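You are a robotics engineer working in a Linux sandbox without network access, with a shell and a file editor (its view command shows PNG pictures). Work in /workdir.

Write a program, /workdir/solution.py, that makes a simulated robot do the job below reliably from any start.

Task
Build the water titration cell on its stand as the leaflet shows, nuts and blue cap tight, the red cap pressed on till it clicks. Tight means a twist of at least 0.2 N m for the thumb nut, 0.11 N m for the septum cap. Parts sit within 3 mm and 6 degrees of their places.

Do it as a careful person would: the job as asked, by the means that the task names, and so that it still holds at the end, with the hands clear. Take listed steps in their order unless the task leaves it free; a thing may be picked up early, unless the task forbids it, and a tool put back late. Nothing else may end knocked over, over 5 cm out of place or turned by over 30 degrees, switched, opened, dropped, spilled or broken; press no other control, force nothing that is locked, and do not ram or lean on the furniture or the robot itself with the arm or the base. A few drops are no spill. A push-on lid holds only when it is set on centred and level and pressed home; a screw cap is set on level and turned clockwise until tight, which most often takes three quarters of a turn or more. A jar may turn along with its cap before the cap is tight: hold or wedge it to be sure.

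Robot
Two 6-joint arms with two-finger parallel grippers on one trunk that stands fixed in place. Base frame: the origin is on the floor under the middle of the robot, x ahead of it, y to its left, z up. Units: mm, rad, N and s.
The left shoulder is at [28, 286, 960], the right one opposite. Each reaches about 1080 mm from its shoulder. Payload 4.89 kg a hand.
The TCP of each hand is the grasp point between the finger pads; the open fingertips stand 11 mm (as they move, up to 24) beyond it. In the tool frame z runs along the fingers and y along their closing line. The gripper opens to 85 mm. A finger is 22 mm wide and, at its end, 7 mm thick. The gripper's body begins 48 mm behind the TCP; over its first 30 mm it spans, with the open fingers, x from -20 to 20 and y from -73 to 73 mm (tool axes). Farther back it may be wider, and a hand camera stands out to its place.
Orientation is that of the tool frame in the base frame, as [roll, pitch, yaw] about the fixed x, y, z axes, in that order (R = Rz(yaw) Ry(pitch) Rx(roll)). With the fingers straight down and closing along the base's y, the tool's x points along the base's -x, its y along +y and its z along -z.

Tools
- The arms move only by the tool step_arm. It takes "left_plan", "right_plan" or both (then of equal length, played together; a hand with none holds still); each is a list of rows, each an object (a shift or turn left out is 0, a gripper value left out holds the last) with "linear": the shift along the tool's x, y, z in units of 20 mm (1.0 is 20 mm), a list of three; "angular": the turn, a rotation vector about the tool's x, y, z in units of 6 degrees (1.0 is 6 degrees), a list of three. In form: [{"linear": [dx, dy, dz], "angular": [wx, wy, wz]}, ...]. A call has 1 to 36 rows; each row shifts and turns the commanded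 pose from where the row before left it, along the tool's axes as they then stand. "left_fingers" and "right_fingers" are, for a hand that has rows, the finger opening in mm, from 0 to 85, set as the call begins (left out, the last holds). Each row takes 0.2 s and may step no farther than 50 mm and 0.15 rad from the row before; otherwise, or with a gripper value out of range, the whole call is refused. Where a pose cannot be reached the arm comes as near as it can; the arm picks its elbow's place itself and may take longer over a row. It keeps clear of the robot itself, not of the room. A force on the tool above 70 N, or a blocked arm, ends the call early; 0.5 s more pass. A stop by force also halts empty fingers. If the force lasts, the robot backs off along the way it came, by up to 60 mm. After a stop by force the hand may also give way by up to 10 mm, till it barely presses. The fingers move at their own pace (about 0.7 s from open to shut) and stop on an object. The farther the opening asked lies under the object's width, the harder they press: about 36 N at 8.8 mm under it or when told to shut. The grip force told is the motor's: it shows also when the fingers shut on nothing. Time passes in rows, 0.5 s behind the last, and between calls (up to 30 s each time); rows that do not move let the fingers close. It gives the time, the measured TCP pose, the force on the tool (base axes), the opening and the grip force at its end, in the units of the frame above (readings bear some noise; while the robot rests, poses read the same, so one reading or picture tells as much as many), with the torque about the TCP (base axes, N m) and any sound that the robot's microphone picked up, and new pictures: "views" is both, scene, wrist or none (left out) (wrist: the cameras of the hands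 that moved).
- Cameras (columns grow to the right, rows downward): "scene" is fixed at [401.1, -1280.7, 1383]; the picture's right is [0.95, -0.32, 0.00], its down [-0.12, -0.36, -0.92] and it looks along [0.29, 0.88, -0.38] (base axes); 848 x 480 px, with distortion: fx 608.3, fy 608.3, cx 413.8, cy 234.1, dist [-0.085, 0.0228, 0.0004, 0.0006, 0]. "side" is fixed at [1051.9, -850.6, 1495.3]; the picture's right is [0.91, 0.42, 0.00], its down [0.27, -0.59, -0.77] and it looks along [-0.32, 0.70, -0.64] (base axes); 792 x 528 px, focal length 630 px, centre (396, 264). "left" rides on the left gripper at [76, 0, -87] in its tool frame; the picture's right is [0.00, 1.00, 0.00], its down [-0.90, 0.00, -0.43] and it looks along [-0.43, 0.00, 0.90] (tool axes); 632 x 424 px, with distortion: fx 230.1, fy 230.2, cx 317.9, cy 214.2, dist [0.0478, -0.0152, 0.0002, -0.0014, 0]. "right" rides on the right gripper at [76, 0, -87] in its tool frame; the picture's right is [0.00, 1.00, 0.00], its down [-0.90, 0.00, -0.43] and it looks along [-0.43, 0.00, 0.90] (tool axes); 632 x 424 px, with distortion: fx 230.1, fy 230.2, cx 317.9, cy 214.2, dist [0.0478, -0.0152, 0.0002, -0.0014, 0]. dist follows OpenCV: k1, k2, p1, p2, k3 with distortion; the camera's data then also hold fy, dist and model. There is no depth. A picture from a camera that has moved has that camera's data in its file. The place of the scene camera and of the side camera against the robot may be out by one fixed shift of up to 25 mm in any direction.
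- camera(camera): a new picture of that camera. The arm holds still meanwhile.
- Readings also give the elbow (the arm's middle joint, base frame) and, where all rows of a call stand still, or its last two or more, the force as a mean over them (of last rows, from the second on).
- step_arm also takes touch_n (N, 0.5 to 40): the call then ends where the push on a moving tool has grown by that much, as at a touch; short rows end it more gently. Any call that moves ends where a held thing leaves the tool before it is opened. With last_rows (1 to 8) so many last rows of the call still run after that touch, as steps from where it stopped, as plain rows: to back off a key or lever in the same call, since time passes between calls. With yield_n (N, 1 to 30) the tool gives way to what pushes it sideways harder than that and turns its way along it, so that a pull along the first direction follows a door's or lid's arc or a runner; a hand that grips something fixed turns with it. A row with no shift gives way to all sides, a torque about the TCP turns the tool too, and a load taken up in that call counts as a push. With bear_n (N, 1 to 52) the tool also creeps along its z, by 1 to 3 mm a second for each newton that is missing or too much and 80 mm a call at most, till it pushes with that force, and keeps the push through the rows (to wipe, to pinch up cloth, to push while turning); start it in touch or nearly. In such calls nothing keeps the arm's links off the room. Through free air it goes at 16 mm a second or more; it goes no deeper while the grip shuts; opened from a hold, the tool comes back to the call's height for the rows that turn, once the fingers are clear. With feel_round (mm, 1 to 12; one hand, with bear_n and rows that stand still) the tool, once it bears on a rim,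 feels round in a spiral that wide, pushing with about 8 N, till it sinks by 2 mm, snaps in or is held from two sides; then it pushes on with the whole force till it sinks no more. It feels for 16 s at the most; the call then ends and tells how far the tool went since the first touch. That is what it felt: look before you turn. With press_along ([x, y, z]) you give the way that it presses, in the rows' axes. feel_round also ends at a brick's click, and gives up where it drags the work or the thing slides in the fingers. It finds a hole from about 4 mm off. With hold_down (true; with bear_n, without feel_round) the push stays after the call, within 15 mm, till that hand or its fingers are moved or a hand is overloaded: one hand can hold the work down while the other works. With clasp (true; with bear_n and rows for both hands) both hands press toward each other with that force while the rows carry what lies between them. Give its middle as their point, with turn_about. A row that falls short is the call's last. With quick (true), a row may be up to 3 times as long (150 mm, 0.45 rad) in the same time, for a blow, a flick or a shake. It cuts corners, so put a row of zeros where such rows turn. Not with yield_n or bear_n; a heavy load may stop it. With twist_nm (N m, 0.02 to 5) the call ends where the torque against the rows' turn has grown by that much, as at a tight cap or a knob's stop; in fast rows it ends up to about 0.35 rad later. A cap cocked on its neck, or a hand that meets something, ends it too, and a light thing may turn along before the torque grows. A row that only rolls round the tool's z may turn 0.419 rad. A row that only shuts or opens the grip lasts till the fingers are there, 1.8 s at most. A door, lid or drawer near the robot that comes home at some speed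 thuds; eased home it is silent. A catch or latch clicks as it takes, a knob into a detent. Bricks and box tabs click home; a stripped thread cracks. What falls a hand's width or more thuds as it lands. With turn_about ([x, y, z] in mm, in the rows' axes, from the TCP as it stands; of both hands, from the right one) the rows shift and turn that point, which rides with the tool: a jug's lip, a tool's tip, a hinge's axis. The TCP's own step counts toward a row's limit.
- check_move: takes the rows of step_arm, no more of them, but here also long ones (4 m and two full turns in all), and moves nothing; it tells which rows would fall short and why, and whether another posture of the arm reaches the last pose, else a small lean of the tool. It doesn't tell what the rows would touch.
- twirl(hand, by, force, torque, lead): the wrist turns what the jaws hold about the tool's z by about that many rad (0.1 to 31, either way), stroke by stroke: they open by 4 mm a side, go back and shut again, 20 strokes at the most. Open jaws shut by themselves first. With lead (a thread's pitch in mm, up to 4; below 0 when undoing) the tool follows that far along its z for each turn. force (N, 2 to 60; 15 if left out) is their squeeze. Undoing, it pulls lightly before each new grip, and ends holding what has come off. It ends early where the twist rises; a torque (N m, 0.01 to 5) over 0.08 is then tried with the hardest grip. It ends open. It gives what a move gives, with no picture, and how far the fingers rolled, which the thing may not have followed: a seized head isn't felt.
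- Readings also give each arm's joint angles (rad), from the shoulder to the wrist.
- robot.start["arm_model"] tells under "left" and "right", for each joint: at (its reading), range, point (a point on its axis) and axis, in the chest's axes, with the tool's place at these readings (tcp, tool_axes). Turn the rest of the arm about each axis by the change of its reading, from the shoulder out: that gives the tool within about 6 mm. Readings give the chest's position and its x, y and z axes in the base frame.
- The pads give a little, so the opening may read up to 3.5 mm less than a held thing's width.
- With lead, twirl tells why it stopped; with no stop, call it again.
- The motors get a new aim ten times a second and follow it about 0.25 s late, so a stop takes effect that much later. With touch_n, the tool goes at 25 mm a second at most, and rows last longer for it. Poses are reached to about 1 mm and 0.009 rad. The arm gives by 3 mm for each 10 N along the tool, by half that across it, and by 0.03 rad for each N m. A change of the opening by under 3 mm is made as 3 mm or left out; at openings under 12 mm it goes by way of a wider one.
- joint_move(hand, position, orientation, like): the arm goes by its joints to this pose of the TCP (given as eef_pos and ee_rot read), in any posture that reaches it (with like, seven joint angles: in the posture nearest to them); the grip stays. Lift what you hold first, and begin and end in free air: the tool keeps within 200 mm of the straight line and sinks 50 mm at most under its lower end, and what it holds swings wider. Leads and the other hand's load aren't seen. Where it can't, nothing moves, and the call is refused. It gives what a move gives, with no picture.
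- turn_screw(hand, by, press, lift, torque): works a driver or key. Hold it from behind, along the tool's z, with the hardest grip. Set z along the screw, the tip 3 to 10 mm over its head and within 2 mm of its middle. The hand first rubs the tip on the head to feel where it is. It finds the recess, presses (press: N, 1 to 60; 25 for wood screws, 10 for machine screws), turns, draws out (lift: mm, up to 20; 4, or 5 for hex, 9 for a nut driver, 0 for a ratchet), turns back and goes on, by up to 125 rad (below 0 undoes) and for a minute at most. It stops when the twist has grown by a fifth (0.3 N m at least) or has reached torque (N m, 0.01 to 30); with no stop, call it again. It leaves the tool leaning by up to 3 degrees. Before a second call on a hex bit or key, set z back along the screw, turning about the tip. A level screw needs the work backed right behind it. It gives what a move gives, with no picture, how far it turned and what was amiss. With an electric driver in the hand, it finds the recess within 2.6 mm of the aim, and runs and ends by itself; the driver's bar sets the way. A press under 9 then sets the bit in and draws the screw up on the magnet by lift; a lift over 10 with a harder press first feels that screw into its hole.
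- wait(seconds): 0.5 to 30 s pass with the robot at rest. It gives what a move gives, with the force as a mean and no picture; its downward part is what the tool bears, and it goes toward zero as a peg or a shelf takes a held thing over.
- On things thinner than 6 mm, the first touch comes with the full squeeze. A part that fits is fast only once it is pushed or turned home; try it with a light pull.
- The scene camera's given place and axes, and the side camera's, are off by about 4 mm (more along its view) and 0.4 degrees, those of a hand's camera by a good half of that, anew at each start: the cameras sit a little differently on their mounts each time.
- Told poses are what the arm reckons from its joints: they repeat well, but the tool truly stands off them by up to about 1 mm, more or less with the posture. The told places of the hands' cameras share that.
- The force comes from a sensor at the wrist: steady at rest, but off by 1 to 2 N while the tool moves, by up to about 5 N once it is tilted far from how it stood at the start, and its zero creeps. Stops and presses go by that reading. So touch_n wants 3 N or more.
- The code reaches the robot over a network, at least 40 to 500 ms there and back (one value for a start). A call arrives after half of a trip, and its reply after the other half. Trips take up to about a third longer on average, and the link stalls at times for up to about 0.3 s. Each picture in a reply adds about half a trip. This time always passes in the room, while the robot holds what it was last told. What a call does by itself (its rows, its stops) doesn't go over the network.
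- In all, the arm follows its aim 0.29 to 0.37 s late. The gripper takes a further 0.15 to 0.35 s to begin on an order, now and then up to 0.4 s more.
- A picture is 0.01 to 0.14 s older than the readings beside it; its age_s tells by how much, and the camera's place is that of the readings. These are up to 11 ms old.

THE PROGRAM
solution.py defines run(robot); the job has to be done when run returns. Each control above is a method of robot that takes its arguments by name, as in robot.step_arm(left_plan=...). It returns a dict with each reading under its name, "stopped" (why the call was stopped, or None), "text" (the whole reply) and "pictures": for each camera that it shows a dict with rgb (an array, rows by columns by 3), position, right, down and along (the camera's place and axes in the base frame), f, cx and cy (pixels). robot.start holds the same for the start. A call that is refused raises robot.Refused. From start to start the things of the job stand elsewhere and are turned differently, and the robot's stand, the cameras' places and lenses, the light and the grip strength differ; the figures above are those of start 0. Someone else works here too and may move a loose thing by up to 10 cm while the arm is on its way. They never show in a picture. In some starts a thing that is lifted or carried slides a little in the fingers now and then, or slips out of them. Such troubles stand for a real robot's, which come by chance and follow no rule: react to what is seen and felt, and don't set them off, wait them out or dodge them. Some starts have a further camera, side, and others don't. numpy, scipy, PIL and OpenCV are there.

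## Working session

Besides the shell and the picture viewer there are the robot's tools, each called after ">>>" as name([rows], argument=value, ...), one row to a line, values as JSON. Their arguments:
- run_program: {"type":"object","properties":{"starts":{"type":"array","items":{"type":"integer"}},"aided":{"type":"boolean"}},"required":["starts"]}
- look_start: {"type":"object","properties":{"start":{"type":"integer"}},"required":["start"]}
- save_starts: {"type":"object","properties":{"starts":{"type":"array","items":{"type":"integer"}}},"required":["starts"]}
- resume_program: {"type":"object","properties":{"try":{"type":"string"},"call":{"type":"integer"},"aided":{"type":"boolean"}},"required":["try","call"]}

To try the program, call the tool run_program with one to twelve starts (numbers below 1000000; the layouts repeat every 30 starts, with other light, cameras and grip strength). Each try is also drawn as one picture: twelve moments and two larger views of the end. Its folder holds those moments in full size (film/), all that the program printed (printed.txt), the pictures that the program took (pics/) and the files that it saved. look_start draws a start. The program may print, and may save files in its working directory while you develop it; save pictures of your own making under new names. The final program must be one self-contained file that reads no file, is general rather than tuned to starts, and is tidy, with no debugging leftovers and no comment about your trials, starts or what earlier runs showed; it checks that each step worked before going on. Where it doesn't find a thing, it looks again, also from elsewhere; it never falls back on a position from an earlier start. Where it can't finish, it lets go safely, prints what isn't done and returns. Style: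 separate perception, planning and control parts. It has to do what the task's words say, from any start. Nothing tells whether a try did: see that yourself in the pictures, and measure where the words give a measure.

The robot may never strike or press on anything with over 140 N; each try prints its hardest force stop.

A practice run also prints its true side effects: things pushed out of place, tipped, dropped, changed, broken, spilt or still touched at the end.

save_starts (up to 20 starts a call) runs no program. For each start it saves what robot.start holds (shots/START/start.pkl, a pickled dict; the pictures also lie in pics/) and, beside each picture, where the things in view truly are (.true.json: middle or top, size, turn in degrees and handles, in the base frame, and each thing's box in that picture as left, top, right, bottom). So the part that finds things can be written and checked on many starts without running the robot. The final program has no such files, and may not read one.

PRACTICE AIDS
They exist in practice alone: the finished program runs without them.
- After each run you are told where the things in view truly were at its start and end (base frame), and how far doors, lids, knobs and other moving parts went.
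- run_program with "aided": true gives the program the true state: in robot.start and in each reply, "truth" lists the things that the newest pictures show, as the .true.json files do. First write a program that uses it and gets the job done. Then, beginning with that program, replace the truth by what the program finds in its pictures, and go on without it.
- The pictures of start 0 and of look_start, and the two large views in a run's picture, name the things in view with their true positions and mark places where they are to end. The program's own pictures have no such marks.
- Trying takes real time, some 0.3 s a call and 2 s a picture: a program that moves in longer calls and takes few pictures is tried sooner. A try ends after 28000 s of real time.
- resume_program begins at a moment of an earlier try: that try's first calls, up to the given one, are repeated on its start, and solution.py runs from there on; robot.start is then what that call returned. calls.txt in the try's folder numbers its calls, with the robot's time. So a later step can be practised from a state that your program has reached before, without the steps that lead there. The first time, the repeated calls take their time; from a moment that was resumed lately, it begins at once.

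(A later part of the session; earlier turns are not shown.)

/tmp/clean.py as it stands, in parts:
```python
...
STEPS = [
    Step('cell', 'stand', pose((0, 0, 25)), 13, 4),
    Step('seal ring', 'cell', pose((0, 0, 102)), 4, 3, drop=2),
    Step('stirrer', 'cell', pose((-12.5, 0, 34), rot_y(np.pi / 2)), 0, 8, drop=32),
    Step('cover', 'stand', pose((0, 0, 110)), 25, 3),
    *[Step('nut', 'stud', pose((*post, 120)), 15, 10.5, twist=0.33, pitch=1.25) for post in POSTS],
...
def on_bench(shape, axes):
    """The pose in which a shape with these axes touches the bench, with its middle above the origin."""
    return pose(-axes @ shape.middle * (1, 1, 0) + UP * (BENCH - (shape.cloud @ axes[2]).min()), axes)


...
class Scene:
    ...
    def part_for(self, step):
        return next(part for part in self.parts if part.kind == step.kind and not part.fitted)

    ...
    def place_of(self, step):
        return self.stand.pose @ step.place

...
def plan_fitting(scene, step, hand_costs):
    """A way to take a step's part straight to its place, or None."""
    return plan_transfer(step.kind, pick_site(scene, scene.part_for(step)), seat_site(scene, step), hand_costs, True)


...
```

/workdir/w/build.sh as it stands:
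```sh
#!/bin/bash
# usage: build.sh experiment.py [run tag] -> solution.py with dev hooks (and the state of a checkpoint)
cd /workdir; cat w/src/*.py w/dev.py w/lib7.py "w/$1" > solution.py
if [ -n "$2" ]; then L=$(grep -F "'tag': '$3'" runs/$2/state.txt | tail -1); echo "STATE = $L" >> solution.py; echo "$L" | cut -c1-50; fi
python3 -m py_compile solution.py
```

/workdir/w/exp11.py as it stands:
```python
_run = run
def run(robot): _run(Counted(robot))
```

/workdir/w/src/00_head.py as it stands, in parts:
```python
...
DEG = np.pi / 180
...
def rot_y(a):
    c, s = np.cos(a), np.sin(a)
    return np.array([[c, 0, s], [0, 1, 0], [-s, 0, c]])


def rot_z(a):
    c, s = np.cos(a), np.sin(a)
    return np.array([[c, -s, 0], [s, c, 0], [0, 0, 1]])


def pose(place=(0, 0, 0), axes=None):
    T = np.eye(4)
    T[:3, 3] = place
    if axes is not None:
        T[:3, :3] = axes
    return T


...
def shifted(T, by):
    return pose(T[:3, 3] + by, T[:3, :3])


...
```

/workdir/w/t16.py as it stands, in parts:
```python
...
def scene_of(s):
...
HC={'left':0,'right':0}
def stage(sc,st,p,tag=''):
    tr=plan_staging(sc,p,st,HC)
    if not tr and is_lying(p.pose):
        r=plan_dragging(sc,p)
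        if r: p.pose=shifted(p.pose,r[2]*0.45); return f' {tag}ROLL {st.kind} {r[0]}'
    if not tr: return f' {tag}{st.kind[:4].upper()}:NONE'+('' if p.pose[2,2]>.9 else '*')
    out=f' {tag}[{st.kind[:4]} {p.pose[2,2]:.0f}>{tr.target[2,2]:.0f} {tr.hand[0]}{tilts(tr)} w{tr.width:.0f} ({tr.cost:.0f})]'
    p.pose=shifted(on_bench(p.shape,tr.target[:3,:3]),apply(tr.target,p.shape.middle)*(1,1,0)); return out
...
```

>>> run_program(starts=[600,601,602,603,604,605,606,607,608,609,610,611])

```text
start 600: the program ran to its end; ended at 813 s after 333 calls; force stops 0; side effects: none; picture: runs/032_start600/film.png
truly, at the start (base frame, mm): titration cell middle [769.0, 54.0, 780.0], turned 117.0 degrees; cell stirrer middle [814.0, -247.0, 745.0], turned -116.0 degrees; seal ring middle [1048.0, 291.0, 744.0], turned 91.0 degrees; cell cover middle [736.0, 237.0, 752.0], turned 3.0 degrees; septum middle [865.0, -424.0, 771.0], turned -105.0 degrees; electrode bush middle [687.0, -181.0, 752.0], turned -177.0 degrees; bored stopper middle [793.0, -457.0, 751.0], turned 2.0 degrees; indicator electrode middle [917.0, -414.0, 794.0], turned -105.0 degrees; drain tube middle [904.0, -459.0, 788.0], turned -105.0 degrees; generator electrode middle [702.0, -257.0, 783.0], turned 89.0 degrees; drying tube middle [997.0, -81.0, 775.0], turned -42.0 degrees; thumb nut middle [876.0, -236.0, 747.0], turned 155.0 degrees; thumb nut middle [773.0, -177.0, 747.0], turned 141.0 degrees; septum cap middle [989.0, -218.0, 750.0], turned -38.0 degrees; drying tube cap middle [712.0, -110.0, 746.0], turned 175.0 degrees
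truly, at the end (base frame, mm): titration cell middle [870.0, -80.0, 807.0], turned 102.0 degrees; cell stirrer middle [870.0, -80.0, 775.0], turned -91.0 degrees; seal ring middle [871.0, -80.0, 846.0], turned 75.0 degrees; cell cover middle [871.0, -80.0, 862.0], turned -90.0 degrees; septum middle [865.0, -424.0, 771.0], turned -105.0 degrees; electrode bush middle [687.0, -181.0, 752.0], turned -177.0 degrees; bored stopper middle [793.0, -457.0, 751.0], turned 2.0 degrees; indicator electrode middle [917.0, -414.0, 794.0], turned -105.0 degrees; drain tube middle [904.0, -459.0, 788.0], turned -105.0 degrees; generator electrode middle [702.0, -257.0, 783.0], turned 89.0 degrees; drying tube middle [752.0, 332.0, 751.0], turned -81.0 degrees; thumb nut middle [1033.0, -320.0, 752.0], turned 117.0 degrees; thumb nut middle [773.0, -177.0, 747.0], turned 141.0 degrees; septum cap middle [989.0, -218.0, 750.0], turned -38.0 degrees; drying tube cap middle [712.0, -110.0, 746.0], turned 175.0 degrees
Trying again, as the right arm did not get through: stopped in row 34 (right hand): the held thing left the tool; the commanded pose is now the measured one.
Trying again, as the right arm did not get through: stopped in row 6 (right hand): the held thing left the tool; the commanded pose is now the measured one.
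Trying again, as there is no way to grip the nut.
Trying again, as the nut is not where it was.
Trying again, as there is no way to grip the nut.
Trying again, as there is no way to grip the nut.
Trying again, as there is no way to grip the nut.
Stopped: there is no way to grip the nut.
Not done: nut, nut, septum, blue cap, stopper, bush, drain, indicator, generator, drying tube, red cap.

start 601: the program ran to its end; ended at 1968 s after 838 calls; force stops 0; side effects: none; picture: runs/032_start601/film.png
truly, at the start (base frame, mm): titration cell middle [949.0, 168.0, 780.0], turned -14.0 degrees; cell stirrer middle [931.0, -125.0, 745.0], turned -109.0 degrees; seal ring middle [872.0, 337.0, 744.0], turned 33.0 degrees; cell cover middle [675.0, 315.0, 752.0], turned 70.0 degrees; septum middle [811.0, -278.0, 771.0], turned -90.0 degrees; electrode bush middle [918.0, -325.0, 752.0], turned 48.0 degrees; bored stopper middle [721.0, -2.0, 751.0], turned -54.0 degrees; indicator electrode middle [859.0, -256.0, 794.0], turned -90.0 degrees; drain tube middle [857.0, -302.0, 788.0], turned -90.0 degrees; generator electrode middle [641.0, -254.0, 783.0], turned 136.0 degrees; drying tube middle [635.0, -128.0, 775.0], turned -141.0 degrees; thumb nut middle [717.0, -71.0, 747.0], turned 176.0 degrees; thumb nut middle [851.0, -405.0, 747.0], turned 13.0 degrees; septum cap middle [628.0, 77.0, 750.0], turned 25.0 degrees; drying tube cap middle [689.0, 68.0, 746.0], turned 124.0 degrees
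truly, at the end (base frame, mm): titration cell middle [820.0, 19.0, 806.0], turned 18.0 degrees; cell stirrer middle [803.0, 19.0, 775.0], turned -87.0 degrees; seal ring middle [820.0, 19.0, 846.0], turned 16.0 degrees; cell cover middle [820.0, 20.0, 862.0], turned -90.0 degrees; septum middle [800.0, 41.0, 875.0], turned -60.0 degrees; electrode bush middle [841.0, 0.0, 872.0], turned 64.0 degrees; bored stopper middle [800.0, 0.0, 873.0], turned 3.0 degrees; indicator electrode middle [842.0, 0.0, 867.0], turned -60.0 degrees; drain tube middle [800.0, 0.0, 858.0], turned 0.0 degrees; generator electrode middle [841.0, 41.0, 857.0], turned 150.0 degrees; drying tube middle [841.0, 41.0, 917.0], turned -126.0 degrees; thumb nut middle [850.0, 92.0, 868.0], turned -151.0 degrees; thumb nut middle [850.0, -52.0, 868.0], turned 61.0 degrees; septum cap middle [800.0, 41.0, 876.0], turned 69.0 degrees; drying tube cap middle [841.0, 41.0, 951.0], turned 124.0 degrees
The cell is built.

start 602: the program ran to its end; ended at 2054 s after 950 calls; force stops 0; side effects: none; picture: runs/032_start602/film.png
truly, at the start (base frame, mm): titration cell middle [907.0, 165.0, 780.0], turned -128.0 degrees; cell stirrer middle [612.0, 85.0, 745.0], turned -175.0 degrees; seal ring middle [898.0, 346.0, 744.0], turned -1.0 degrees; cell cover middle [700.0, 281.0, 752.0], turned 119.0 degrees; septum middle [866.0, -381.0, 771.0], turned -74.0 degrees; electrode bush middle [618.0, -7.0, 752.0], turned 53.0 degrees; bored stopper middle [702.0, 11.0, 751.0], turned 163.0 degrees; indicator electrode middle [905.0, -346.0, 794.0], turned -74.0 degrees; drain tube middle [917.0, -391.0, 788.0], turned -74.0 degrees; generator electrode middle [710.0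, -242.0, 783.0], turned 137.0 degrees; drying tube middle [733.0, -337.0, 775.0], turned 98.0 degrees; thumb nut middle [683.0, -56.0, 747.0], turned -10.0 degrees; thumb nut middle [703.0, -135.0, 747.0], turned 140.0 degrees; septum cap middle [625.0, -139.0, 750.0], turned -55.0 degrees; drying tube cap middle [660.0, -205.0, 746.0], turned 167.0 degrees; electrode holder middle [876.0, -330.0, 755.0], turned -74.0 degrees
truly, at the end (base frame, mm): titration cell middle [820.0, -29.0, 806.0], turned -142.0 degrees; cell stirrer middle [831.0, -35.0, 775.0], turned 78.0 degrees; seal ring middle [820.0, -29.0, 846.0], turned -31.0 degrees; cell cover middle [820.0, -29.0, 862.0], turned -90.0 degrees; septum middle [799.0, -9.0, 875.0], turned -60.0 degrees; electrode bush middle [841.0, -50.0, 872.0], turned 36.0 degrees; bored stopper middle [800.0, -49.0, 873.0], turned -151.0 degrees; indicator electrode middle [841.0, -50.0, 867.0], turned -58.0 degrees; drain tube middle [800.0, -49.0, 858.0], turned 0.0 degrees; generator electrode middle [841.0, -9.0, 857.0], turned 106.0 degrees; drying tube middle [841.0, -9.0, 917.0], turned 113.0 degrees; thumb nut middle [850.0, 42.0, 868.0], turned 22.0 degrees; thumb nut middle [850.0, -102.0, 868.0], turned 160.0 degrees; septum cap middle [800.0, -9.0, 876.0], turned -14.0 degrees; drying tube cap middle [841.0, -9.0, 951.0], turned 167.0 degrees
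The cell is built.

start 603: the program ran to its end; ended at 1790 s after 682 calls; force stops 0; side effects: none; picture: runs/032_start603/film.png
truly, at the start (base frame, mm): titration cell middle [953.0, 161.0, 780.0], turned 144.0 degrees; cell stirrer middle [782.0, 190.0, 745.0], turned -163.0 degrees; seal ring middle [852.0, 386.0, 744.0], turned 130.0 degrees; cell cover middle [659.0, 304.0, 752.0], turned 61.0 degrees; septum middle [800.0, -221.0, 771.0], turned -101.0 degrees; electrode bush middle [730.0, -287.0, 752.0], turned -145.0 degrees; bored stopper middle [798.0, -306.0, 751.0], turned -14.0 degrees; indicator electrode middle [852.0, -207.0, 794.0], turned -101.0 degrees; drain tube middle [842.0, -253.0, 788.0], turned -101.0 degrees; generator electrode middle [713.0, 11.0, 783.0], turned 63.0 degrees; drying tube middle [731.0, -55.0, 775.0], turned -17.0 degrees; thumb nut middle [918.0, -336.0, 747.0], turned -92.0 degrees; thumb nut middle [628.0, -297.0, 747.0], turned -131.0 degrees; septum cap middle [694.0, -143.0, 750.0], turned -70.0 degrees; drying tube cap middle [971.0, -64.0, 746.0], turned 130.0 degrees; electrode holder middle [832.0, -180.0, 755.0], turned -101.0 degrees
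truly, at the end (base frame, mm): titration cell middle [820.0, 70.0, 806.0], turned -173.0 degrees; cell stirrer middle [830.0, 68.0, 775.0], turned 92.0 degrees; seal ring middle [819.0, 69.0, 846.0], turned 114.0 degrees; cell cover middle [821.0, 70.0, 862.0], turned -90.0 degrees; septum middle [800.0, 90.0, 875.0], turned -75.0 degrees; electrode bush middle [841.0, 49.0, 872.0], turned -126.0 degrees; bored stopper middle [800.0, 49.0, 873.0], turned 30.0 degrees; indicator electrode middle [841.0, 50.0, 867.0], turned -86.0 degrees; drain tube middle [800.0, 49.0, 858.0], turned -44.0 degrees; generator electrode middle [841.0, 90.0, 857.0], turned 33.0 degrees; drying tube middle [841.0, 91.0, 917.0], turned -2.0 degrees; thumb nut middle [850.0, -2.0, 868.0], turned -47.0 degrees; thumb nut middle [850.0, 142.0, 868.0], turned -78.0 degrees; septum cap middle [800.0, 90.0, 876.0], turned -16.0 degrees; drying tube cap middle [841.0, 91.0, 951.0], turned 144.0 degrees
The cell is built.

start 604: the program ran to its end; ended at 1616 s after 744 calls; force stops 0; side effects: none; picture: runs/032_start604/film.png
truly, at the start (base frame, mm): titration cell middle [827.0, 87.0, 780.0], turned 67.0 degrees; cell stirrer middle [586.0, -216.0, 745.0], turned 78.0 degrees; seal ring middle [821.0, 283.0, 744.0], turned 160.0 degrees; cell cover middle [564.0, 232.0, 752.0], turned -39.0 degrees; septum middle [694.0, -334.0, 771.0], turned -98.0 degrees; electrode bush middle [614.0, 0.0, 752.0], turned -34.0 degrees; bored stopper middle [623.0, -104.0, 751.0], turned 75.0 degrees; indicator electrode middle [744.0, -318.0, 794.0], turned -98.0 degrees; drain tube middle [737.0, -364.0, 788.0], turned -98.0 degrees; generator electrode middle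 [697.0, -448.0, 783.0], turned -125.0 degrees; drying tube middle [495.0, -278.0, 775.0], turned 54.0 degrees; thumb nut middle [904.0, -226.0, 747.0], turned 63.0 degrees; thumb nut middle [592.0, -429.0, 747.0], turned -75.0 degrees; septum cap middle [596.0, -280.0, 750.0], turned 24.0 degrees; drying tube cap middle [521.0, -72.0, 746.0], turned -106.0 degrees
truly, at the end (base frame, mm): titration cell middle [720.0, -30.0, 806.0], turned 37.0 degrees; cell stirrer middle [714.0, -31.0, 775.0], turned 90.0 degrees; seal ring middle [720.0, -30.0, 846.0], turned 127.0 degrees; cell cover middle [721.0, -30.0, 862.0], turned -90.0 degrees; septum middle [700.0, -10.0, 875.0], turned -68.0 degrees; electrode bush middle [741.0, -50.0, 872.0], turned -49.0 degrees; bored stopper middle [701.0, -50.0, 873.0], turned 150.0 degrees; indicator electrode middle [741.0, -50.0, 867.0], turned -75.0 degrees; drain tube middle [701.0, -50.0, 858.0], turned -39.0 degrees; generator electrode middle [741.0, -10.0, 857.0], turned -64.0 degrees; drying tube middle [741.0, -10.0, 917.0], turned 70.0 degrees; thumb nut middle [750.0, 42.0, 868.0], turned 124.0 degrees; thumb nut middle [750.0, -102.0, 868.0], turned -28.0 degrees; septum cap middle [700.0, -9.0, 876.0], turned 99.0 degrees; drying tube cap middle [741.0, -10.0, 951.0], turned -121.0 degrees
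Trying again, as the left arm did not get through: stopped in row 7 (left hand): the held thing left the tool; the commanded pose is now the measured one.
The cell is built.

start 605: the program ran to its end; ended at 1721 s after 785 calls; force stops 0; side effects: none; picture: runs/032_start605/film.png
truly, at the start (base frame, mm): titration cell middle [929.0, 79.0, 780.0], turned 132.0 degrees; cell stirrer middle [741.0, -157.0, 745.0], turned -50.0 degrees; seal ring middle [905.0, 262.0, 744.0], turned 78.0 degrees; cell cover middle [669.0, 313.0, 752.0], turned -129.0 degrees; septum middle [817.0, -339.0, 771.0], turned -83.0 degrees; electrode bush middle [587.0, -66.0, 752.0], turned -138.0 degrees; bored stopper middle [646.0, -244.0, 751.0], turned -178.0 degrees; indicator electrode middle [862.0, -310.0, 794.0], turned -83.0 degrees; drain tube middle [866.0, -356.0, 788.0], turned -83.0 degrees; generator electrode middle [869.0, -445.0, 783.0], turned -80.0 degrees; drying tube middle [638.0, -386.0, 775.0], turned -134.0 degrees; thumb nut middle [929.0, -201.0, 747.0], turned -106.0 degrees; thumb nut middle [1043.0, -274.0, 747.0], turned 83.0 degrees; septum cap middle [667.0, -21.0, 750.0], turned -143.0 degrees; drying tube cap middle [690.0, -242.0, 746.0], turned 146.0 degrees; electrode holder middle [835.0, -291.0, 755.0], turned -83.0 degrees
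truly, at the end (base frame, mm): titration cell middle [821.0, -30.0, 806.0], turned 118.0 degrees; cell stirrer middle [810.0, -34.0, 775.0], turned -71.0 degrees; seal ring middle [820.0, -30.0, 846.0], turned 49.0 degrees; cell cover middle [820.0, -30.0, 862.0], turned -90.0 degrees; septum middle [800.0, -10.0, 875.0], turned -68.0 degrees; electrode bush middle [841.0, -51.0, 872.0], turned -139.0 degrees; bored stopper middle [800.0, -51.0, 873.0], turned -104.0 degrees; indicator electrode middle [841.0, -50.0, 867.0], turned -68.0 degrees; drain tube middle [800.0, -51.0, 858.0], turned -22.0 degrees; generator electrode middle [841.0, -10.0, 857.0], turned -96.0 degrees; drying tube middle [841.0, -10.0, 917.0], turned -105.0 degrees; thumb nut middle [850.0, -102.0, 868.0], turned -60.0 degrees; thumb nut middle [850.0, 42.0, 868.0], turned 128.0 degrees; septum cap middle [800.0, -10.0, 876.0], turned -113.0 degrees; drying tube cap middle [841.0, -10.0, 951.0], turned 160.0 degrees
Trying again, as the nut is not in the jaws.
The cell is built.

start 606: the program ran to its end; ended at 1768 s after 791 calls; force stops 0; side effects: none; picture: runs/032_start606/film.png
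truly, at the start (base frame, mm): titration cell middle [905.0, 217.0, 780.0], turned -88.0 degrees; cell stirrer middle [884.0, 121.0, 745.0], turned 85.0 degrees; seal ring middle [974.0, 444.0, 744.0], turned 173.0 degrees; cell cover middle [654.0, 335.0, 752.0], turned 130.0 degrees; septum middle [707.0, -249.0, 771.0], turned -103.0 degrees; electrode bush middle [844.0, -47.0, 752.0], turned -150.0 degrees; bored stopper middle [582.0, -225.0, 751.0], turned -131.0 degrees; indicator electrode middle [759.0, -237.0, 794.0], turned -103.0 degrees; drain tube middle [747.0, -282.0, 788.0], turned -103.0 degrees; generator electrode middle [578.0, -74.0, 783.0], turned 51.0 degrees; drying tube middle [919.0, -173.0, 775.0], turned 134.0 degrees; thumb nut middle [583.0, -5.0, 747.0], turned 166.0 degrees; thumb nut middle [654.0, 119.0, 747.0], turned -133.0 degrees; septum cap middle [564.0, 188.0, 750.0], turned -25.0 degrees; drying tube cap middle [574.0, -166.0, 746.0], turned -56.0 degrees; electrode holder middle [741.0, -209.0, 755.0], turned -103.0 degrees
truly, at the end (base frame, mm): titration cell middle [770.0, 69.0, 806.0], turned -86.0 degrees; seal ring middle [769.0, 70.0, 846.0], turned 161.0 degrees; cell cover middle [769.0, 69.0, 862.0], turned -90.0 degrees; septum middle [749.0, 90.0, 875.0], turned -75.0 degrees; electrode bush middle [791.0, 49.0, 872.0], turned 150.0 degrees; bored stopper middle [750.0, 49.0, 873.0], turned 60.0 degrees; indicator electrode middle [791.0, 49.0, 867.0], turned -72.0 degrees; drain tube middle [749.0, 49.0, 858.0], turned -45.0 degrees; generator electrode middle [790.0, 90.0, 857.0], turned 35.0 degrees; drying tube middle [790.0, 90.0, 917.0], turned 162.0 degrees; thumb nut middle [800.0, -2.0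, 868.0], turned -141.0 degrees; thumb nut middle [800.0, 142.0, 868.0], turned -95.0 degrees; septum cap middle [749.0, 90.0, 876.0], turned 4.0 degrees; drying tube cap middle [790.0, 90.0, 951.0], turned -27.0 degrees
The cell is built.

start 607: the program ran to its end; ended at 1895 s after 888 calls; force stops 1, the hardest at 82 N; side effects: none; picture: runs/032_start607/film.png
truly, at the start (base frame, mm): titration cell middle [864.0, 142.0, 780.0], turned 16.0 degrees; cell stirrer middle [645.0, -53.0, 745.0], turned 55.0 degrees; seal ring middle [778.0, 323.0, 744.0], turned -45.0 degrees; cell cover middle [648.0, 90.0, 752.0], turned 92.0 degrees; septum middle [830.0, -354.0, 771.0], turned -112.0 degrees; electrode bush middle [805.0, 53.0, 751.0], turned 171.0 degrees; bored stopper middle [736.0, -421.0, 751.0], turned 17.0 degrees; indicator electrode middle [884.0, -351.0, 794.0], turned -112.0 degrees; drain tube middle [865.0, -393.0, 788.0], turned -112.0 degrees; generator electrode middle [935.0, -15.0, 783.0], turned -101.0 degrees; drying tube middle [848.0, -459.0, 775.0], turned -59.0 degrees; thumb nut middle [794.0, -529.0, 747.0], turned 169.0 degrees; thumb nut middle [634.0, -171.0, 747.0], turned -105.0 degrees; septum cap middle [943.0, -78.0, 750.0], turned -153.0 degrees; drying tube cap middle [794.0, -478.0, 746.0], turned -152.0 degrees; electrode holder middle [870.0, -320.0, 755.0], turned -112.0 degrees
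truly, at the end (base frame, mm): titration cell middle [820.0, -81.0, 806.0], turned -26.0 degrees; cell stirrer middle [825.0, -89.0, 775.0], turned 81.0 degrees; seal ring middle [819.0, -81.0, 846.0], turned -42.0 degrees; cell cover middle [820.0, -81.0, 862.0], turned -90.0 degrees; septum middle [799.0, -60.0, 875.0], turned -115.0 degrees; electrode bush middle [841.0, -101.0, 872.0], turned -150.0 degrees; bored stopper middle [799.0, -101.0, 873.0], turned 108.0 degrees; indicator electrode middle [840.0, -101.0, 867.0], turned -96.0 degrees; drain tube middle [799.0, -101.0, 858.0], turned -36.0 degrees; generator electrode middle [840.0, -60.0, 857.0], turned -56.0 degrees; drying tube middle [839.0, -61.0, 917.0], turned -29.0 degrees; thumb nut middle [850.0, -8.0, 868.0], turned -117.0 degrees; thumb nut middle [850.0, -152.0, 868.0], turned -60.0 degrees; septum cap middle [799.0, -60.0, 876.0], turned 1.0 degrees; drying tube cap middle [839.0, -61.0, 951.0], turned -122.0 degrees
Trying again, as the right arm did not get through: stopped in row 15 (right hand): the force on the tool passed its limit at 82 N (the readings are from after the stop); the commanded pose is now the measured one.
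The cell is built.

start 608: the program ran to its end; ended at 1985 s after 931 calls; force stops 0; side effects: none; picture: runs/032_start608/film.png
truly, at the start (base frame, mm): titration cell middle [912.0, 288.0, 780.0], turned 113.0 degrees; cell stirrer middle [624.0, 29.0, 745.0], turned -134.0 degrees; seal ring middle [970.0, 479.0, 744.0], turned 110.0 degrees; cell cover middle [742.0, 320.0, 752.0], turned 70.0 degrees; septum middle [816.0, -241.0, 771.0], turned -90.0 degrees; electrode bush middle [938.0, 29.0, 752.0], turned -175.0 degrees; bored stopper middle [880.0, -74.0, 751.0], turned -24.0 degrees; indicator electrode middle [864.0, -218.0, 794.0], turned -90.0 degrees; drain tube middle [863.0, -264.0, 788.0], turned -90.0 degrees; generator electrode middle [635.0, -355.0, 783.0], turned 33.0 degrees; drying tube middle [858.0, -323.0, 775.0], turned 55.0 degrees; thumb nut middle [951.0, 89.0, 747.0], turned -172.0 degrees; thumb nut middle [673.0, 37.0, 747.0], turned -136.0 degrees; septum cap middle [661.0, -140.0, 750.0], turned -164.0 degrees; drying tube cap middle [645.0, -15.0, 746.0], turned -175.0 degrees
truly, at the end (base frame, mm): titration cell middle [821.0, 70.0, 806.0], turned 97.0 degrees; cell stirrer middle [821.0, 70.0, 775.0], turned 90.0 degrees; seal ring middle [820.0, 70.0, 846.0], turned 95.0 degrees; cell cover middle [821.0, 70.0, 862.0], turned -90.0 degrees; septum middle [800.0, 90.0, 875.0], turned -60.0 degrees; electrode bush middle [841.0, 49.0, 873.0], turned -179.0 degrees; bored stopper middle [800.0, 50.0, 873.0], turned -89.0 degrees; indicator electrode middle [841.0, 49.0, 867.0], turned -59.0 degrees; drain tube middle [801.0, 50.0, 858.0], turned -30.0 degrees; generator electrode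 middle [841.0, 90.0, 857.0], turned 22.0 degrees; drying tube middle [841.0, 90.0, 917.0], turned 86.0 degrees; thumb nut middle [850.0, -2.0, 868.0], turned -135.0 degrees; thumb nut middle [850.0, 142.0, 868.0], turned -101.0 degrees; septum cap middle [800.0, 91.0, 876.0], turned -105.0 degrees; drying tube cap middle [841.0, 90.0, 951.0], turned -160.0 degrees
Trying again, as the stopper is not where it was.
The cell is built.

start 609: the program ran to its end; ended at 1748 s after 798 calls; force stops 0; side effects: none; picture: runs/032_start609/film.png
truly, at the start (base frame, mm): titration cell middle [839.0, 168.0, 780.0], turned 51.0 degrees; cell stirrer middle [564.0, -107.0, 745.0], turned 110.0 degrees; seal ring middle [883.0, 403.0, 744.0], turned -168.0 degrees; cell cover middle [656.0, 356.0, 752.0], turned 112.0 degrees; septum middle [742.0, -336.0, 771.0], turned -90.0 degrees; electrode bush middle [753.0, 121.0, 752.0], turned 176.0 degrees; bored stopper middle [562.0, -291.0, 751.0], turned -135.0 degrees; indicator electrode middle [789.0, -313.0, 794.0], turned -90.0 degrees; drain tube middle [788.0, -359.0, 788.0], turned -90.0 degrees; generator electrode middle [644.0, -32.0, 783.0], turned -139.0 degrees; drying tube middle [629.0, -85.0, 775.0], turned -129.0 degrees; thumb nut middle [909.0, -79.0, 747.0], turned -27.0 degrees; thumb nut middle [656.0, -262.0, 747.0], turned -41.0 degrees; septum cap middle [564.0, -174.0, 750.0], turned -120.0 degrees; drying tube cap middle [657.0, -438.0, 746.0], turned -84.0 degrees; electrode holder middle [765.0, -290.0, 755.0], turned -90.0 degrees
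truly, at the end (base frame, mm): titration cell middle [770.0, -30.0, 806.0], turned 37.0 degrees; cell stirrer middle [771.0, -29.0, 775.0], turned 82.0 degrees; seal ring middle [769.0, -31.0, 846.0], turned 161.0 degrees; cell cover middle [769.0, -30.0, 862.0], turned -90.0 degrees; septum middle [749.0, -9.0, 875.0], turned -75.0 degrees; electrode bush middle [790.0, -50.0, 872.0], turned -127.0 degrees; bored stopper middle [749.0, -50.0, 873.0], turned -150.0 degrees; indicator electrode middle [791.0, -50.0, 867.0], turned -75.0 degrees; drain tube middle [749.0, -51.0, 858.0], turned -30.0 degrees; generator electrode middle [790.0, -10.0, 857.0], turned -124.0 degrees; drying tube middle [790.0, -10.0, 917.0], turned -129.0 degrees; thumb nut middle [800.0, -102.0, 868.0], turned -37.0 degrees; thumb nut middle [800.0, 42.0, 868.0], turned 22.0 degrees; septum cap middle [749.0, -9.0, 876.0], turned -76.0 degrees; drying tube cap middle [790.0, -10.0, 951.0], turned -57.0 degrees
Trying again, as the stopper is not in the jaws.
The cell is built.

start 610: the program ran to its end; ended at 1681 s after 766 calls; force stops 0; side effects: none; picture: runs/032_start610/film.png
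truly, at the start (base frame, mm): titration cell middle [792.0, 223.0, 780.0], turned -87.0 degrees; cell stirrer middle [560.0, -155.0, 745.0], turned 44.0 degrees; seal ring middle [818.0, 359.0, 744.0], turned 8.0 degrees; cell cover middle [622.0, 171.0, 752.0], turned -117.0 degrees; septum middle [840.0, -371.0, 771.0], turned -81.0 degrees; electrode bush middle [631.0, -139.0, 752.0], turned 172.0 degrees; bored stopper middle [656.0, -233.0, 751.0], turned 114.0 degrees; indicator electrode middle [884.0, -340.0, 794.0], turned -81.0 degrees; drain tube middle [890.0, -386.0, 788.0], turned -81.0 degrees; generator electrode middle [717.0, -204.0, 783.0], turned 124.0 degrees; drying tube middle [635.0, -369.0, 775.0], turned -147.0 degrees; thumb nut middle [849.0, -175.0, 747.0], turned 117.0 degrees; thumb nut middle [616.0, -88.0, 747.0], turned -17.0 degrees; septum cap middle [552.0, -10.0, 750.0], turned -34.0 degrees; drying tube cap middle [575.0, -297.0, 746.0], turned 87.0 degrees; electrode holder middle [856.0, -321.0, 755.0], turned -81.0 degrees
truly, at the end (base frame, mm): titration cell middle [770.0, -30.0, 806.0], turned -102.0 degrees; cell stirrer middle [769.0, -16.0, 780.0], turned -71.0 degrees; seal ring middle [771.0, -31.0, 846.0], turned -23.0 degrees; cell cover middle [771.0, -30.0, 862.0], turned -90.0 degrees; septum middle [750.0, -10.0, 875.0], turned -65.0 degrees; electrode bush middle [791.0, -51.0, 872.0], turned 180.0 degrees; bored stopper middle [750.0, -51.0, 873.0], turned 174.0 degrees; indicator electrode middle [791.0, -51.0, 867.0], turned -66.0 degrees; drain tube middle [750.0, -51.0, 858.0], turned -19.0 degrees; generator electrode middle [791.0, -10.0, 857.0], turned 169.0 degrees; drying tube middle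 [791.0, -10.0, 917.0], turned -116.0 degrees; thumb nut middle [800.0, 42.0, 868.0], turned 177.0 degrees; thumb nut middle [800.0, -102.0, 868.0], turned 19.0 degrees; septum cap middle [750.0, -10.0, 876.0], turned -4.0 degrees; drying tube cap middle [791.0, -10.0, 951.0], turned 102.0 degrees
The cell is built.

start 611: the program ran to its end; ended at 2030 s after 933 calls; force stops 0; side effects: none; picture: runs/032_start611/film.png
truly, at the start (base frame, mm): titration cell middle [830.0, 157.0, 780.0], turned -58.0 degrees; cell stirrer middle [548.0, 13.0, 745.0], turned -160.0 degrees; seal ring middle [714.0, 418.0, 744.0], turned 125.0 degrees; cell cover middle [634.0, 244.0, 752.0], turned -179.0 degrees; septum middle [719.0, -294.0, 771.0], turned -86.0 degrees; electrode bush middle [827.0, -305.0, 752.0], turned 43.0 degrees; bored stopper middle [567.0, -26.0, 751.0], turned -56.0 degrees; indicator electrode middle [765.0, -268.0, 794.0], turned -86.0 degrees; drain tube middle [767.0, -315.0, 788.0], turned -86.0 degrees; generator electrode middle [645.0, -209.0, 783.0], turned -10.0 degrees; drying tube middle [550.0, -266.0, 775.0], turned -68.0 degrees; thumb nut middle [609.0, -390.0, 747.0], turned 141.0 degrees; thumb nut middle [859.0, 4.0, 747.0], turned 41.0 degrees; septum cap middle [690.0, -116.0, 750.0], turned 67.0 degrees; drying tube cap middle [646.0, -304.0, 746.0], turned -23.0 degrees; electrode holder middle [740.0, -247.0, 755.0], turned -86.0 degrees
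truly, at the end (base frame, mm): titration cell middle [720.0, 19.0, 806.0], turned -73.0 degrees; cell stirrer middle [721.0, 18.0, 775.0], turned 94.0 degrees; seal ring middle [720.0, 19.0, 846.0], turned 94.0 degrees; cell cover middle [720.0, 20.0, 862.0], turned -90.0 degrees; septum middle [699.0, 41.0, 875.0], turned -91.0 degrees; electrode bush middle [740.0, 0.0, 873.0], turned 58.0 degrees; bored stopper middle [699.0, 0.0, 873.0], turned -101.0 degrees; indicator electrode middle [740.0, 1.0, 867.0], turned -74.0 degrees; drain tube middle [699.0, -1.0, 858.0], turned -24.0 degrees; generator electrode middle [740.0, 41.0, 857.0], turned 35.0 degrees; drying tube middle [740.0, 41.0, 917.0], turned -39.0 degrees; thumb nut middle [750.0, -52.0, 868.0], turned -152.0 degrees; thumb nut middle [750.0, 92.0, 868.0], turned 121.0 degrees; septum cap middle [699.0, 41.0, 876.0], turned 7.0 degrees; drying tube cap middle [740.0, 41.0, 951.0], turned 8.0 degrees
Trying again, as the septum is not home.
Trying again, as the septum does not go in.
Trying again, as the septum is not where it was.
The cell is built.
```

View /workdir/runs/032_start600/film.png

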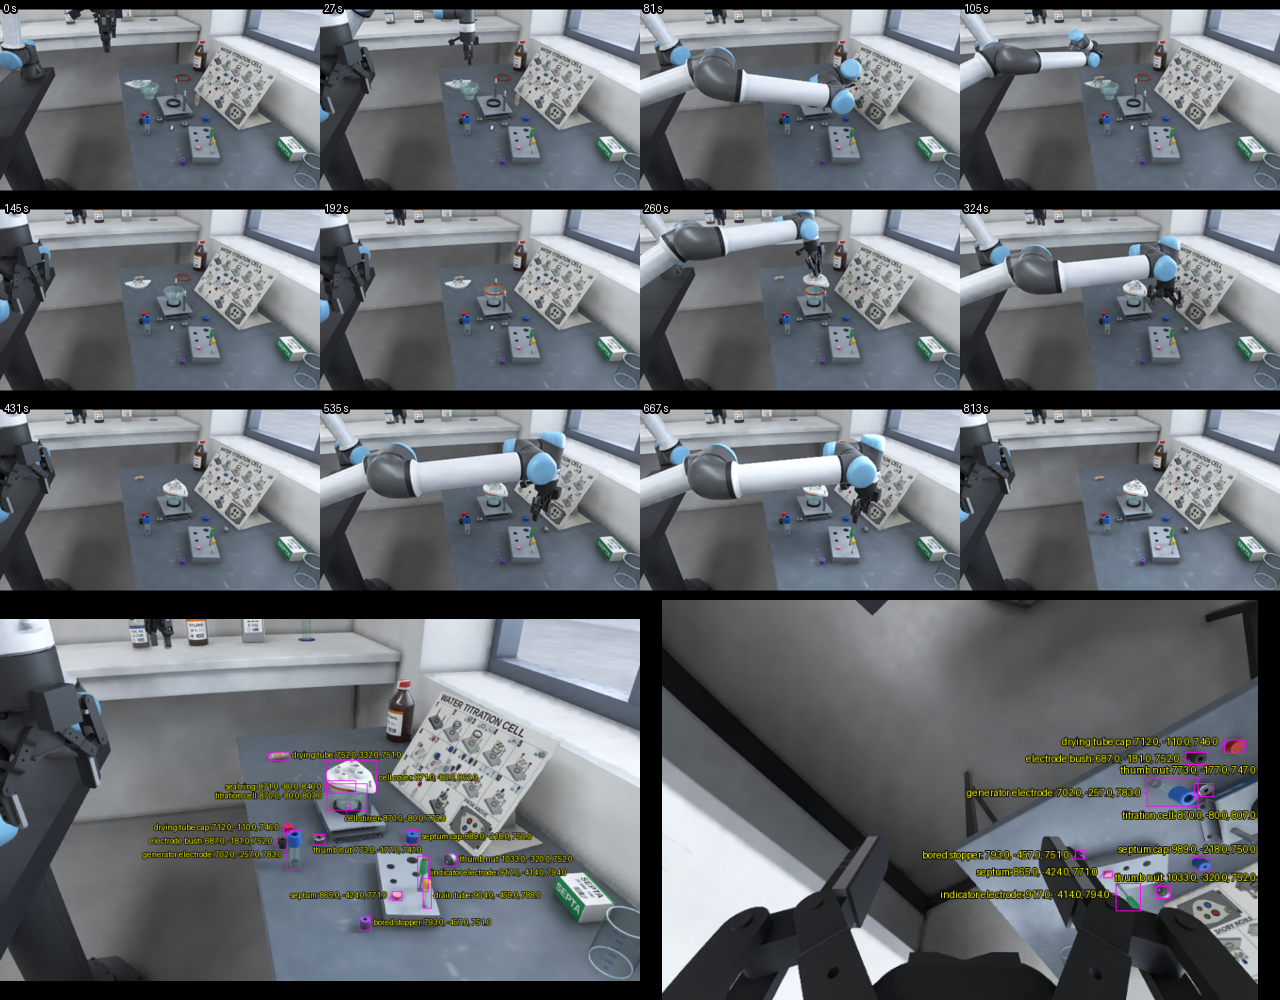

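```bash
cd /workdir; ls runs | head -20; ls runs/00[1-3]*/ | head -40; grep -n "82 N\|passed its limit" runs/032_start607/calls.txt | cut -c1-250; head -5 runs/032_start607/calls.txt | cut -c1-250
```

```text
003_start27
004_start0
005_start0
006_start26
007_start2
008_start2
009_start2
010_start2
011_start0
011_start1
011_start25
012_start0
012_start1
012_start6
013_start13
013_start18
013_start19
013_start2
013_start20
013_start23
pics
1 5.6 s step_arm
2 8.1 s step_arm
3 8.2 s camera
4 14.3 s step_arm
5 18.0 s step_arm
```

```bash
cd /workdir && for f in runs/02[3-9]_start*/log.txt runs/031_start*/log.txt; do s=$(grep -h "SIGHT stirrer" $f | tail -1); [ -n "$s" ] && echo "$(echo $f | cut -d/ -f2) $(grep -h "PLAN stirrer" $f | tail -1 | cut -c14-) | $(grep -h "seen stirrer" $f | tail -1 | cut -c17-) | $(grep -h "LEFT stirrer" $f | tail -1| cut -c16-21) | ${s:17}"; done | cut -c1-170; grep -B22 -m1 "SIGHT stirrer" runs/031_start150/log.txt | cut -c1-190
```

```text
029_start121 right 5.3 tilt [1, 0] hold [-21.5   0.   12.5] 19 | [-1.26  1.72 -0.07] 0.61 |  0.7 o | [-0.29  5.8   0.  ] 0.36 46
029_start122 left 3.1 tilt [1, 0] hold [-21.5   0.   12.5] 19 | [-0.34 -0.22  0.07] 0.52 |  0.8 o | [-0.66  0.97  0.  ] 0.39 14
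029_start125 left 3.8 tilt [0, 0] hold [-21.5   0.   12.5] 19 | [0.66 0.68 0.05] 0.64 |  0.2 o | [-5.53  9.77  0.  ] 0.38 119
029_start130 left 3.4 tilt [1, 0] hold [21.5  0.  12.5] 19 | [-0.5   0.34  0.07] 0.64 |  -0.8  | [-6.21 -1.45  0.  ] 0.52 16
029_start131 left 3.4 tilt [1, 0] hold [-21.5   0.   12.5] 19 | [ 0.77 -0.88  0.02] 0.65 |  -0.2  | [0.83 0.04 0.  ] 0.27 2
029_start134 left 3.2 tilt [0, 0] hold [-21.5   0.   12.5] 19 | [-1.06  1.58  0.04] 0.53 |  0.2 o | [0.93 1.84 0.  ] 0.3 0
029_start135 right 4.4 tilt [0, 0] hold [-21.5   0.   12.5] 19 | [-0.54  0.76  0.07] 0.64 |  0.1 o | [15.67 -3.64  0.  ] 0.28 164
029_start136 left 3.3 tilt [1, 0] hold [-21.5   0.   12.5] 19 | [-0.63 -0.59 -0.05] 0.65 |  -0.5  | [14.27  2.38  0.  ] 0.42 12
029_start144 right 4.1 tilt [0, 0] hold [-21.5   0.   12.5] 19 | [ 0.02 -0.5  -0.01] 0.61 |  -0.6  | [-17.78  -0.78   0.  ] 0.09 2
029_start145 right 3.6 tilt [0, 0] hold [21.5  0.  12.5] 19 | [ 0.14  0.44 -0.01] 0.64 |  -0.1  | [-9.53  8.95  0.  ] 0.55 0
029_start146 left 3.2 tilt [0, 0] hold [21.5  0.  12.5] 19 | [ 0.39  1.19 -0.08] 0.61 |  -0.3  | [-6.24 -3.25  0.  ] 0.4 31
029_start149 right 4.1 tilt [1, 0] hold [21.5  0.  12.5] 19 | [-0.53  0.04 -0.02] 0.67 |  -0.1  | [13.42  8.17  0.  ] 0.32 31
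031_start150 right 4.0 tilt [1, 0] hold [21.5  0.  12.5] 19 | [-1.05  0.38  0.05] 0.64 |  0.2 o | [-11.79   1.8    0.  ] 0.39 136
031_start153 left 3.0 tilt [0, 0] hold [21.5  0.  12.5] 19 | [-0.05  0.46 -0.08] 0.54 |  0.7 o | [12.16 -0.15  0.  ] 0.38 13
031_start154 left 3.2 tilt [0, 0] hold [-21.5   0.   12.5] 19 | [-0.07 -0.99  0.09] 0.68 |  -0.9  | [1.56 2.82 0.  ] 0.21 13
031_start155 left 3.9 tilt [1, 0] hold [-21.5   0.   12.5] 19 | [0.11 0.35 0.09] 0.58 |  -0.4  | [4.02 4.12 0.  ] 0.41 166
031_start156 left 3.8 tilt [0, 0] hold [-21.5   0.   12.5] 19 | [-0.16  0.11  0.04] 0.65 |  -0.6  | [-1.71  0.13  0.  ] 0.46 1
031_start158 left 3.3 tilt [0, 0] hold [-21.5   0.   12.5] 19 | [ 0.48 -0.63  0.1 ] 0.66 |  -0.2  | [2.36 1.46 0.  ] 0.48 1
031_start162 left 3.2 tilt [0, 0] hold [21.5  0.  12.5] 19 | [-0.37  1.2  -0.04] 0.7 |  0.3 o | [10.19 -1.14  0.  ] 0.56 2
031_start167 right 4.1 tilt [0, 0] hold [-21.5   0.   12.5] 19 | [-0.79  0.34  0.06] 0.63 |  -0.1  | [ 9.61 -0.17  0.  ] 0.15 0
031_start168 left 3.3 tilt [0, 0] hold [-21.5   0.   12.5] 19 | [0.15 0.95 0.06] 0.66 |  -0.1  | [ 2.37 -1.39  0.  ] 0.35 17
031_start171 left 3.3 tilt [1, 0] hold [-21.5   0.   12.5] 19 | [-0.38  0.83  0.07] 0.57 |  -0.7  | [-11.66   3.73   0.  ] 0.17 163
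031_start172 left 3.3 tilt [0, 0] hold [21.5  0.  12.5] 19 | [-0.96  0.28  0.05] 0.64 |  -0.7  | [12.93  0.5   0.  ] 0.48 150
031_start176 left 3.2 tilt [0, 0] hold [21.5  0.  12.5] 19 | [ 0.66 -0.83 -0.03] 0.59 |  0.8 o | [ 2.26 -1.65  0.  ] 0.37 14
   #79 205s r [ 814.3 -245.2  770.7] off [ 0.4 -0.2  0.9] F [ 0.1 -0.1 -0.4] T [0.   0.03 0.02] w 19.2 0.0 {'touch_n': 4}  
   #80 206s r [ 814.5 -245.   769.7] off [0.3 0.3 0.6] F [ 0.2  0.  -0.1] T [-0.03  0.06  0.02] w 19.2 0.1 {'touch_n': 6}  
   #81 207s r [ 815.2 -245.5  770. ] off [0.9 0.3 0.6] F [-0.2 -0.1 -0.3] T [0.   0.   0.02] w 19.2 0.1 {'touch_n': 6}  
   #82 209s r [ 815.2 -245.7  764. ] off [0.9 0.1 4.6] F [-0.2  0.   0.7] T [ 0.02 -0.01  0.02] w 19.2 0.2 {'touch_n': 3} stopped in row 7 (right hand): touch 
   #83 210s r [ 815.2 -245.8  764. ] off [ 0.  -0.1  4. ] F [-0.3 -0.5  0.7] T [0.06 0.02 0.03] w 19.2 0.3 {'touch_n': 3} stopped in row 3 (right hand): touch 
   #84 211s r [ 815.2 -245.7  764.1] off [ 0.   0.1 -0.5] F [-0.4 -0.2  0.1] T [ 0.02 -0.04  0.02] w 19.2 0.0   
   #85 214s r [ 815.3 -245.8  764.2] off [ 0.1  0.  -0.4] F [-0.1 -0.1  0.2] T [0.01 0.01 0.02] w 9.1 35.2 {'fingers': 0.0}  
   #86 215s r [ 814.9 -245.4  779.7] off [-0.3  0.4  0.1] F [ 0.  -0.2 -0.4] T [-0.01  0.03 -0.01] w 9.1 34.4   
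   #87 220s r [870.  -78.9 885.7] off [-0.1  0.5 -0. ] F [ 0.2 -0.2 -0.4] T [0.06 0.05 0.03] w 9.1 34.8   
   shot 18
   mark [ 0.05 -0.8 ] 0.36 0.58
   #89 221s r [869.6 -80.3 886.1] off [-0.1 -1.1  0.4] F [ 0.  -0.5  0.2] T [0.07 0.01 0.02] w 9.1 34.9 {'touch_n': 6}  
   #90 224s r [870.1 -79.6 829. ] off [ 0.4 -0.4 -0.3] F [ 0.  -0.6 -0.5] T [0.08 0.02 0.01] w 9.1 35.0 {'touch_n': 4}  
   #91 225s r [870.9 -80.  830.1] off [ 0.9 -0.3  0.1] F [-0.1 -0.2 -0.6] T [0.01 0.   0.01] w 9.1 34.1 {'touch_n': 6}  
   #92 226s r [870.  -80.4 829.1] off [ 0.5 -0.5 -0.5] F [-0.3 -0.1 -0.3] T [ 0.01 -0.03  0.01] w 9.1 34.3 {'touch_n': 6}  
   #93 227s r [870.1 -80.5 825.9] off [ 0.6 -0.6 -0.3] F [ 0.  -0.2 -0.1] T [0.02 0.01 0.02] w 9.1 34.6 {'touch_n': 4}  
   LEFT stirrer 0.2 of 0
   AIM stirrer right yaw -90 vision [ 0.05 -0.8 ] final [-0.19 -1.18]
   #94 229s r [870.1 -80.5 826. ] off [ 0.6 -0.6 -0.2] F [ 0.1 -0.2 -0.2] T [-0.03  0.03  0.02] w 15.2 0.0 {'fingers': 15.0}  
   #95 231s r [869.8 -80.1 896.7] off [ 0.3 -0.2  0.5] F [-0.  -0.3 -0.3] T [ 0.   -0.02 -0.01] w 15.2 0.0   
   #96 233s r [869.8 -80.1 896.7] off [0. 0. 0.] F [-0.  -0.2 -0.4] T [ 0.   -0.03 -0.01] w 50.4 0.1 {'fingers': 50.0}  
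   shot 19
   SIGHT stirrer [-11.79   1.8    0.  ] 0.39 136
```

```bash
cd /workdir/w && cat > t48.py <<'E'
from t16 import *
sc=scene_of(0)
for st in STEPS[:4]:
    p=sc.part_for(st); p.pose,p.fitted=sc.place_of(st),True
st=STEPS[4]; p=sc.part_for(st)
print(sc.stand.pose[:3,3], sc.leaflet.pose[:3,3])
for yaw in range(0,360,30):
    p.pose=shifted(on_bench(p.shape,rot_z(yaw*DEG)@rot_y(np.pi/2)),(1033,-320,0)); t0=time.time()
    print(yaw, bool(plan_fitting(sc,st,HC)), stage(sc,st,p), round(time.time()-t0,1))
E
python3 t48.py; ls ../runs/032_start600/pics | tail -30 | tr '\n' ' '
```

```text
[870. -30. 740.] [1095.  -30.  740.]
0 False  [nut 0>0 r22/22 w26 (4)] 0.4
30 False  [nut 0>0 r-22/-22 w26 (4)] 0.3
60 False  [nut 0>0 r15/15 w15 (7)] 0.4
90 False  [nut 0>0 r15/15 w15 (5)] 0.3
120 False  [nut 0>0 r15/15 w15 (6)] 0.4
150 False  [nut 0>1 r38/-52 w26 (6)] 0.1
180 False  [nut 0>1 r38/-52 w26 (8)] 0.1
210 False  [nut 0>0 r-22/-22 w26 (4)] 0.6
240 False  [nut 0>1 r-45/45 w26 (7)] 0.1
270 False  [nut 0>0 r15/15 w15 (5)] 0.3
300 False  [nut 0>0 r-15/-15 w15 (6)] 0.4
330 False  [nut 0>0 r22/22 w26 (4)] 0.4
337_right.json 337_right.png 339_right.json 339_right.png 341_right.json 341_right.png 343_right.json 343_right.png 345_right.json 345_right.png 348_right.json 348_right.png 350_right.json 350_right.png 352_right.json 352_right.png 354_right.json 354_right.png 360_right.json 360_right.png 362_right.json 362_right.png 364_right.json 364_right.png 367_right.json 367_right.png 369_right.json 369_right.png 371_right.json 371_right.png 
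```

```bash
cd /workdir/w && ./build.sh exp11.py
```

```text
(no output)
```

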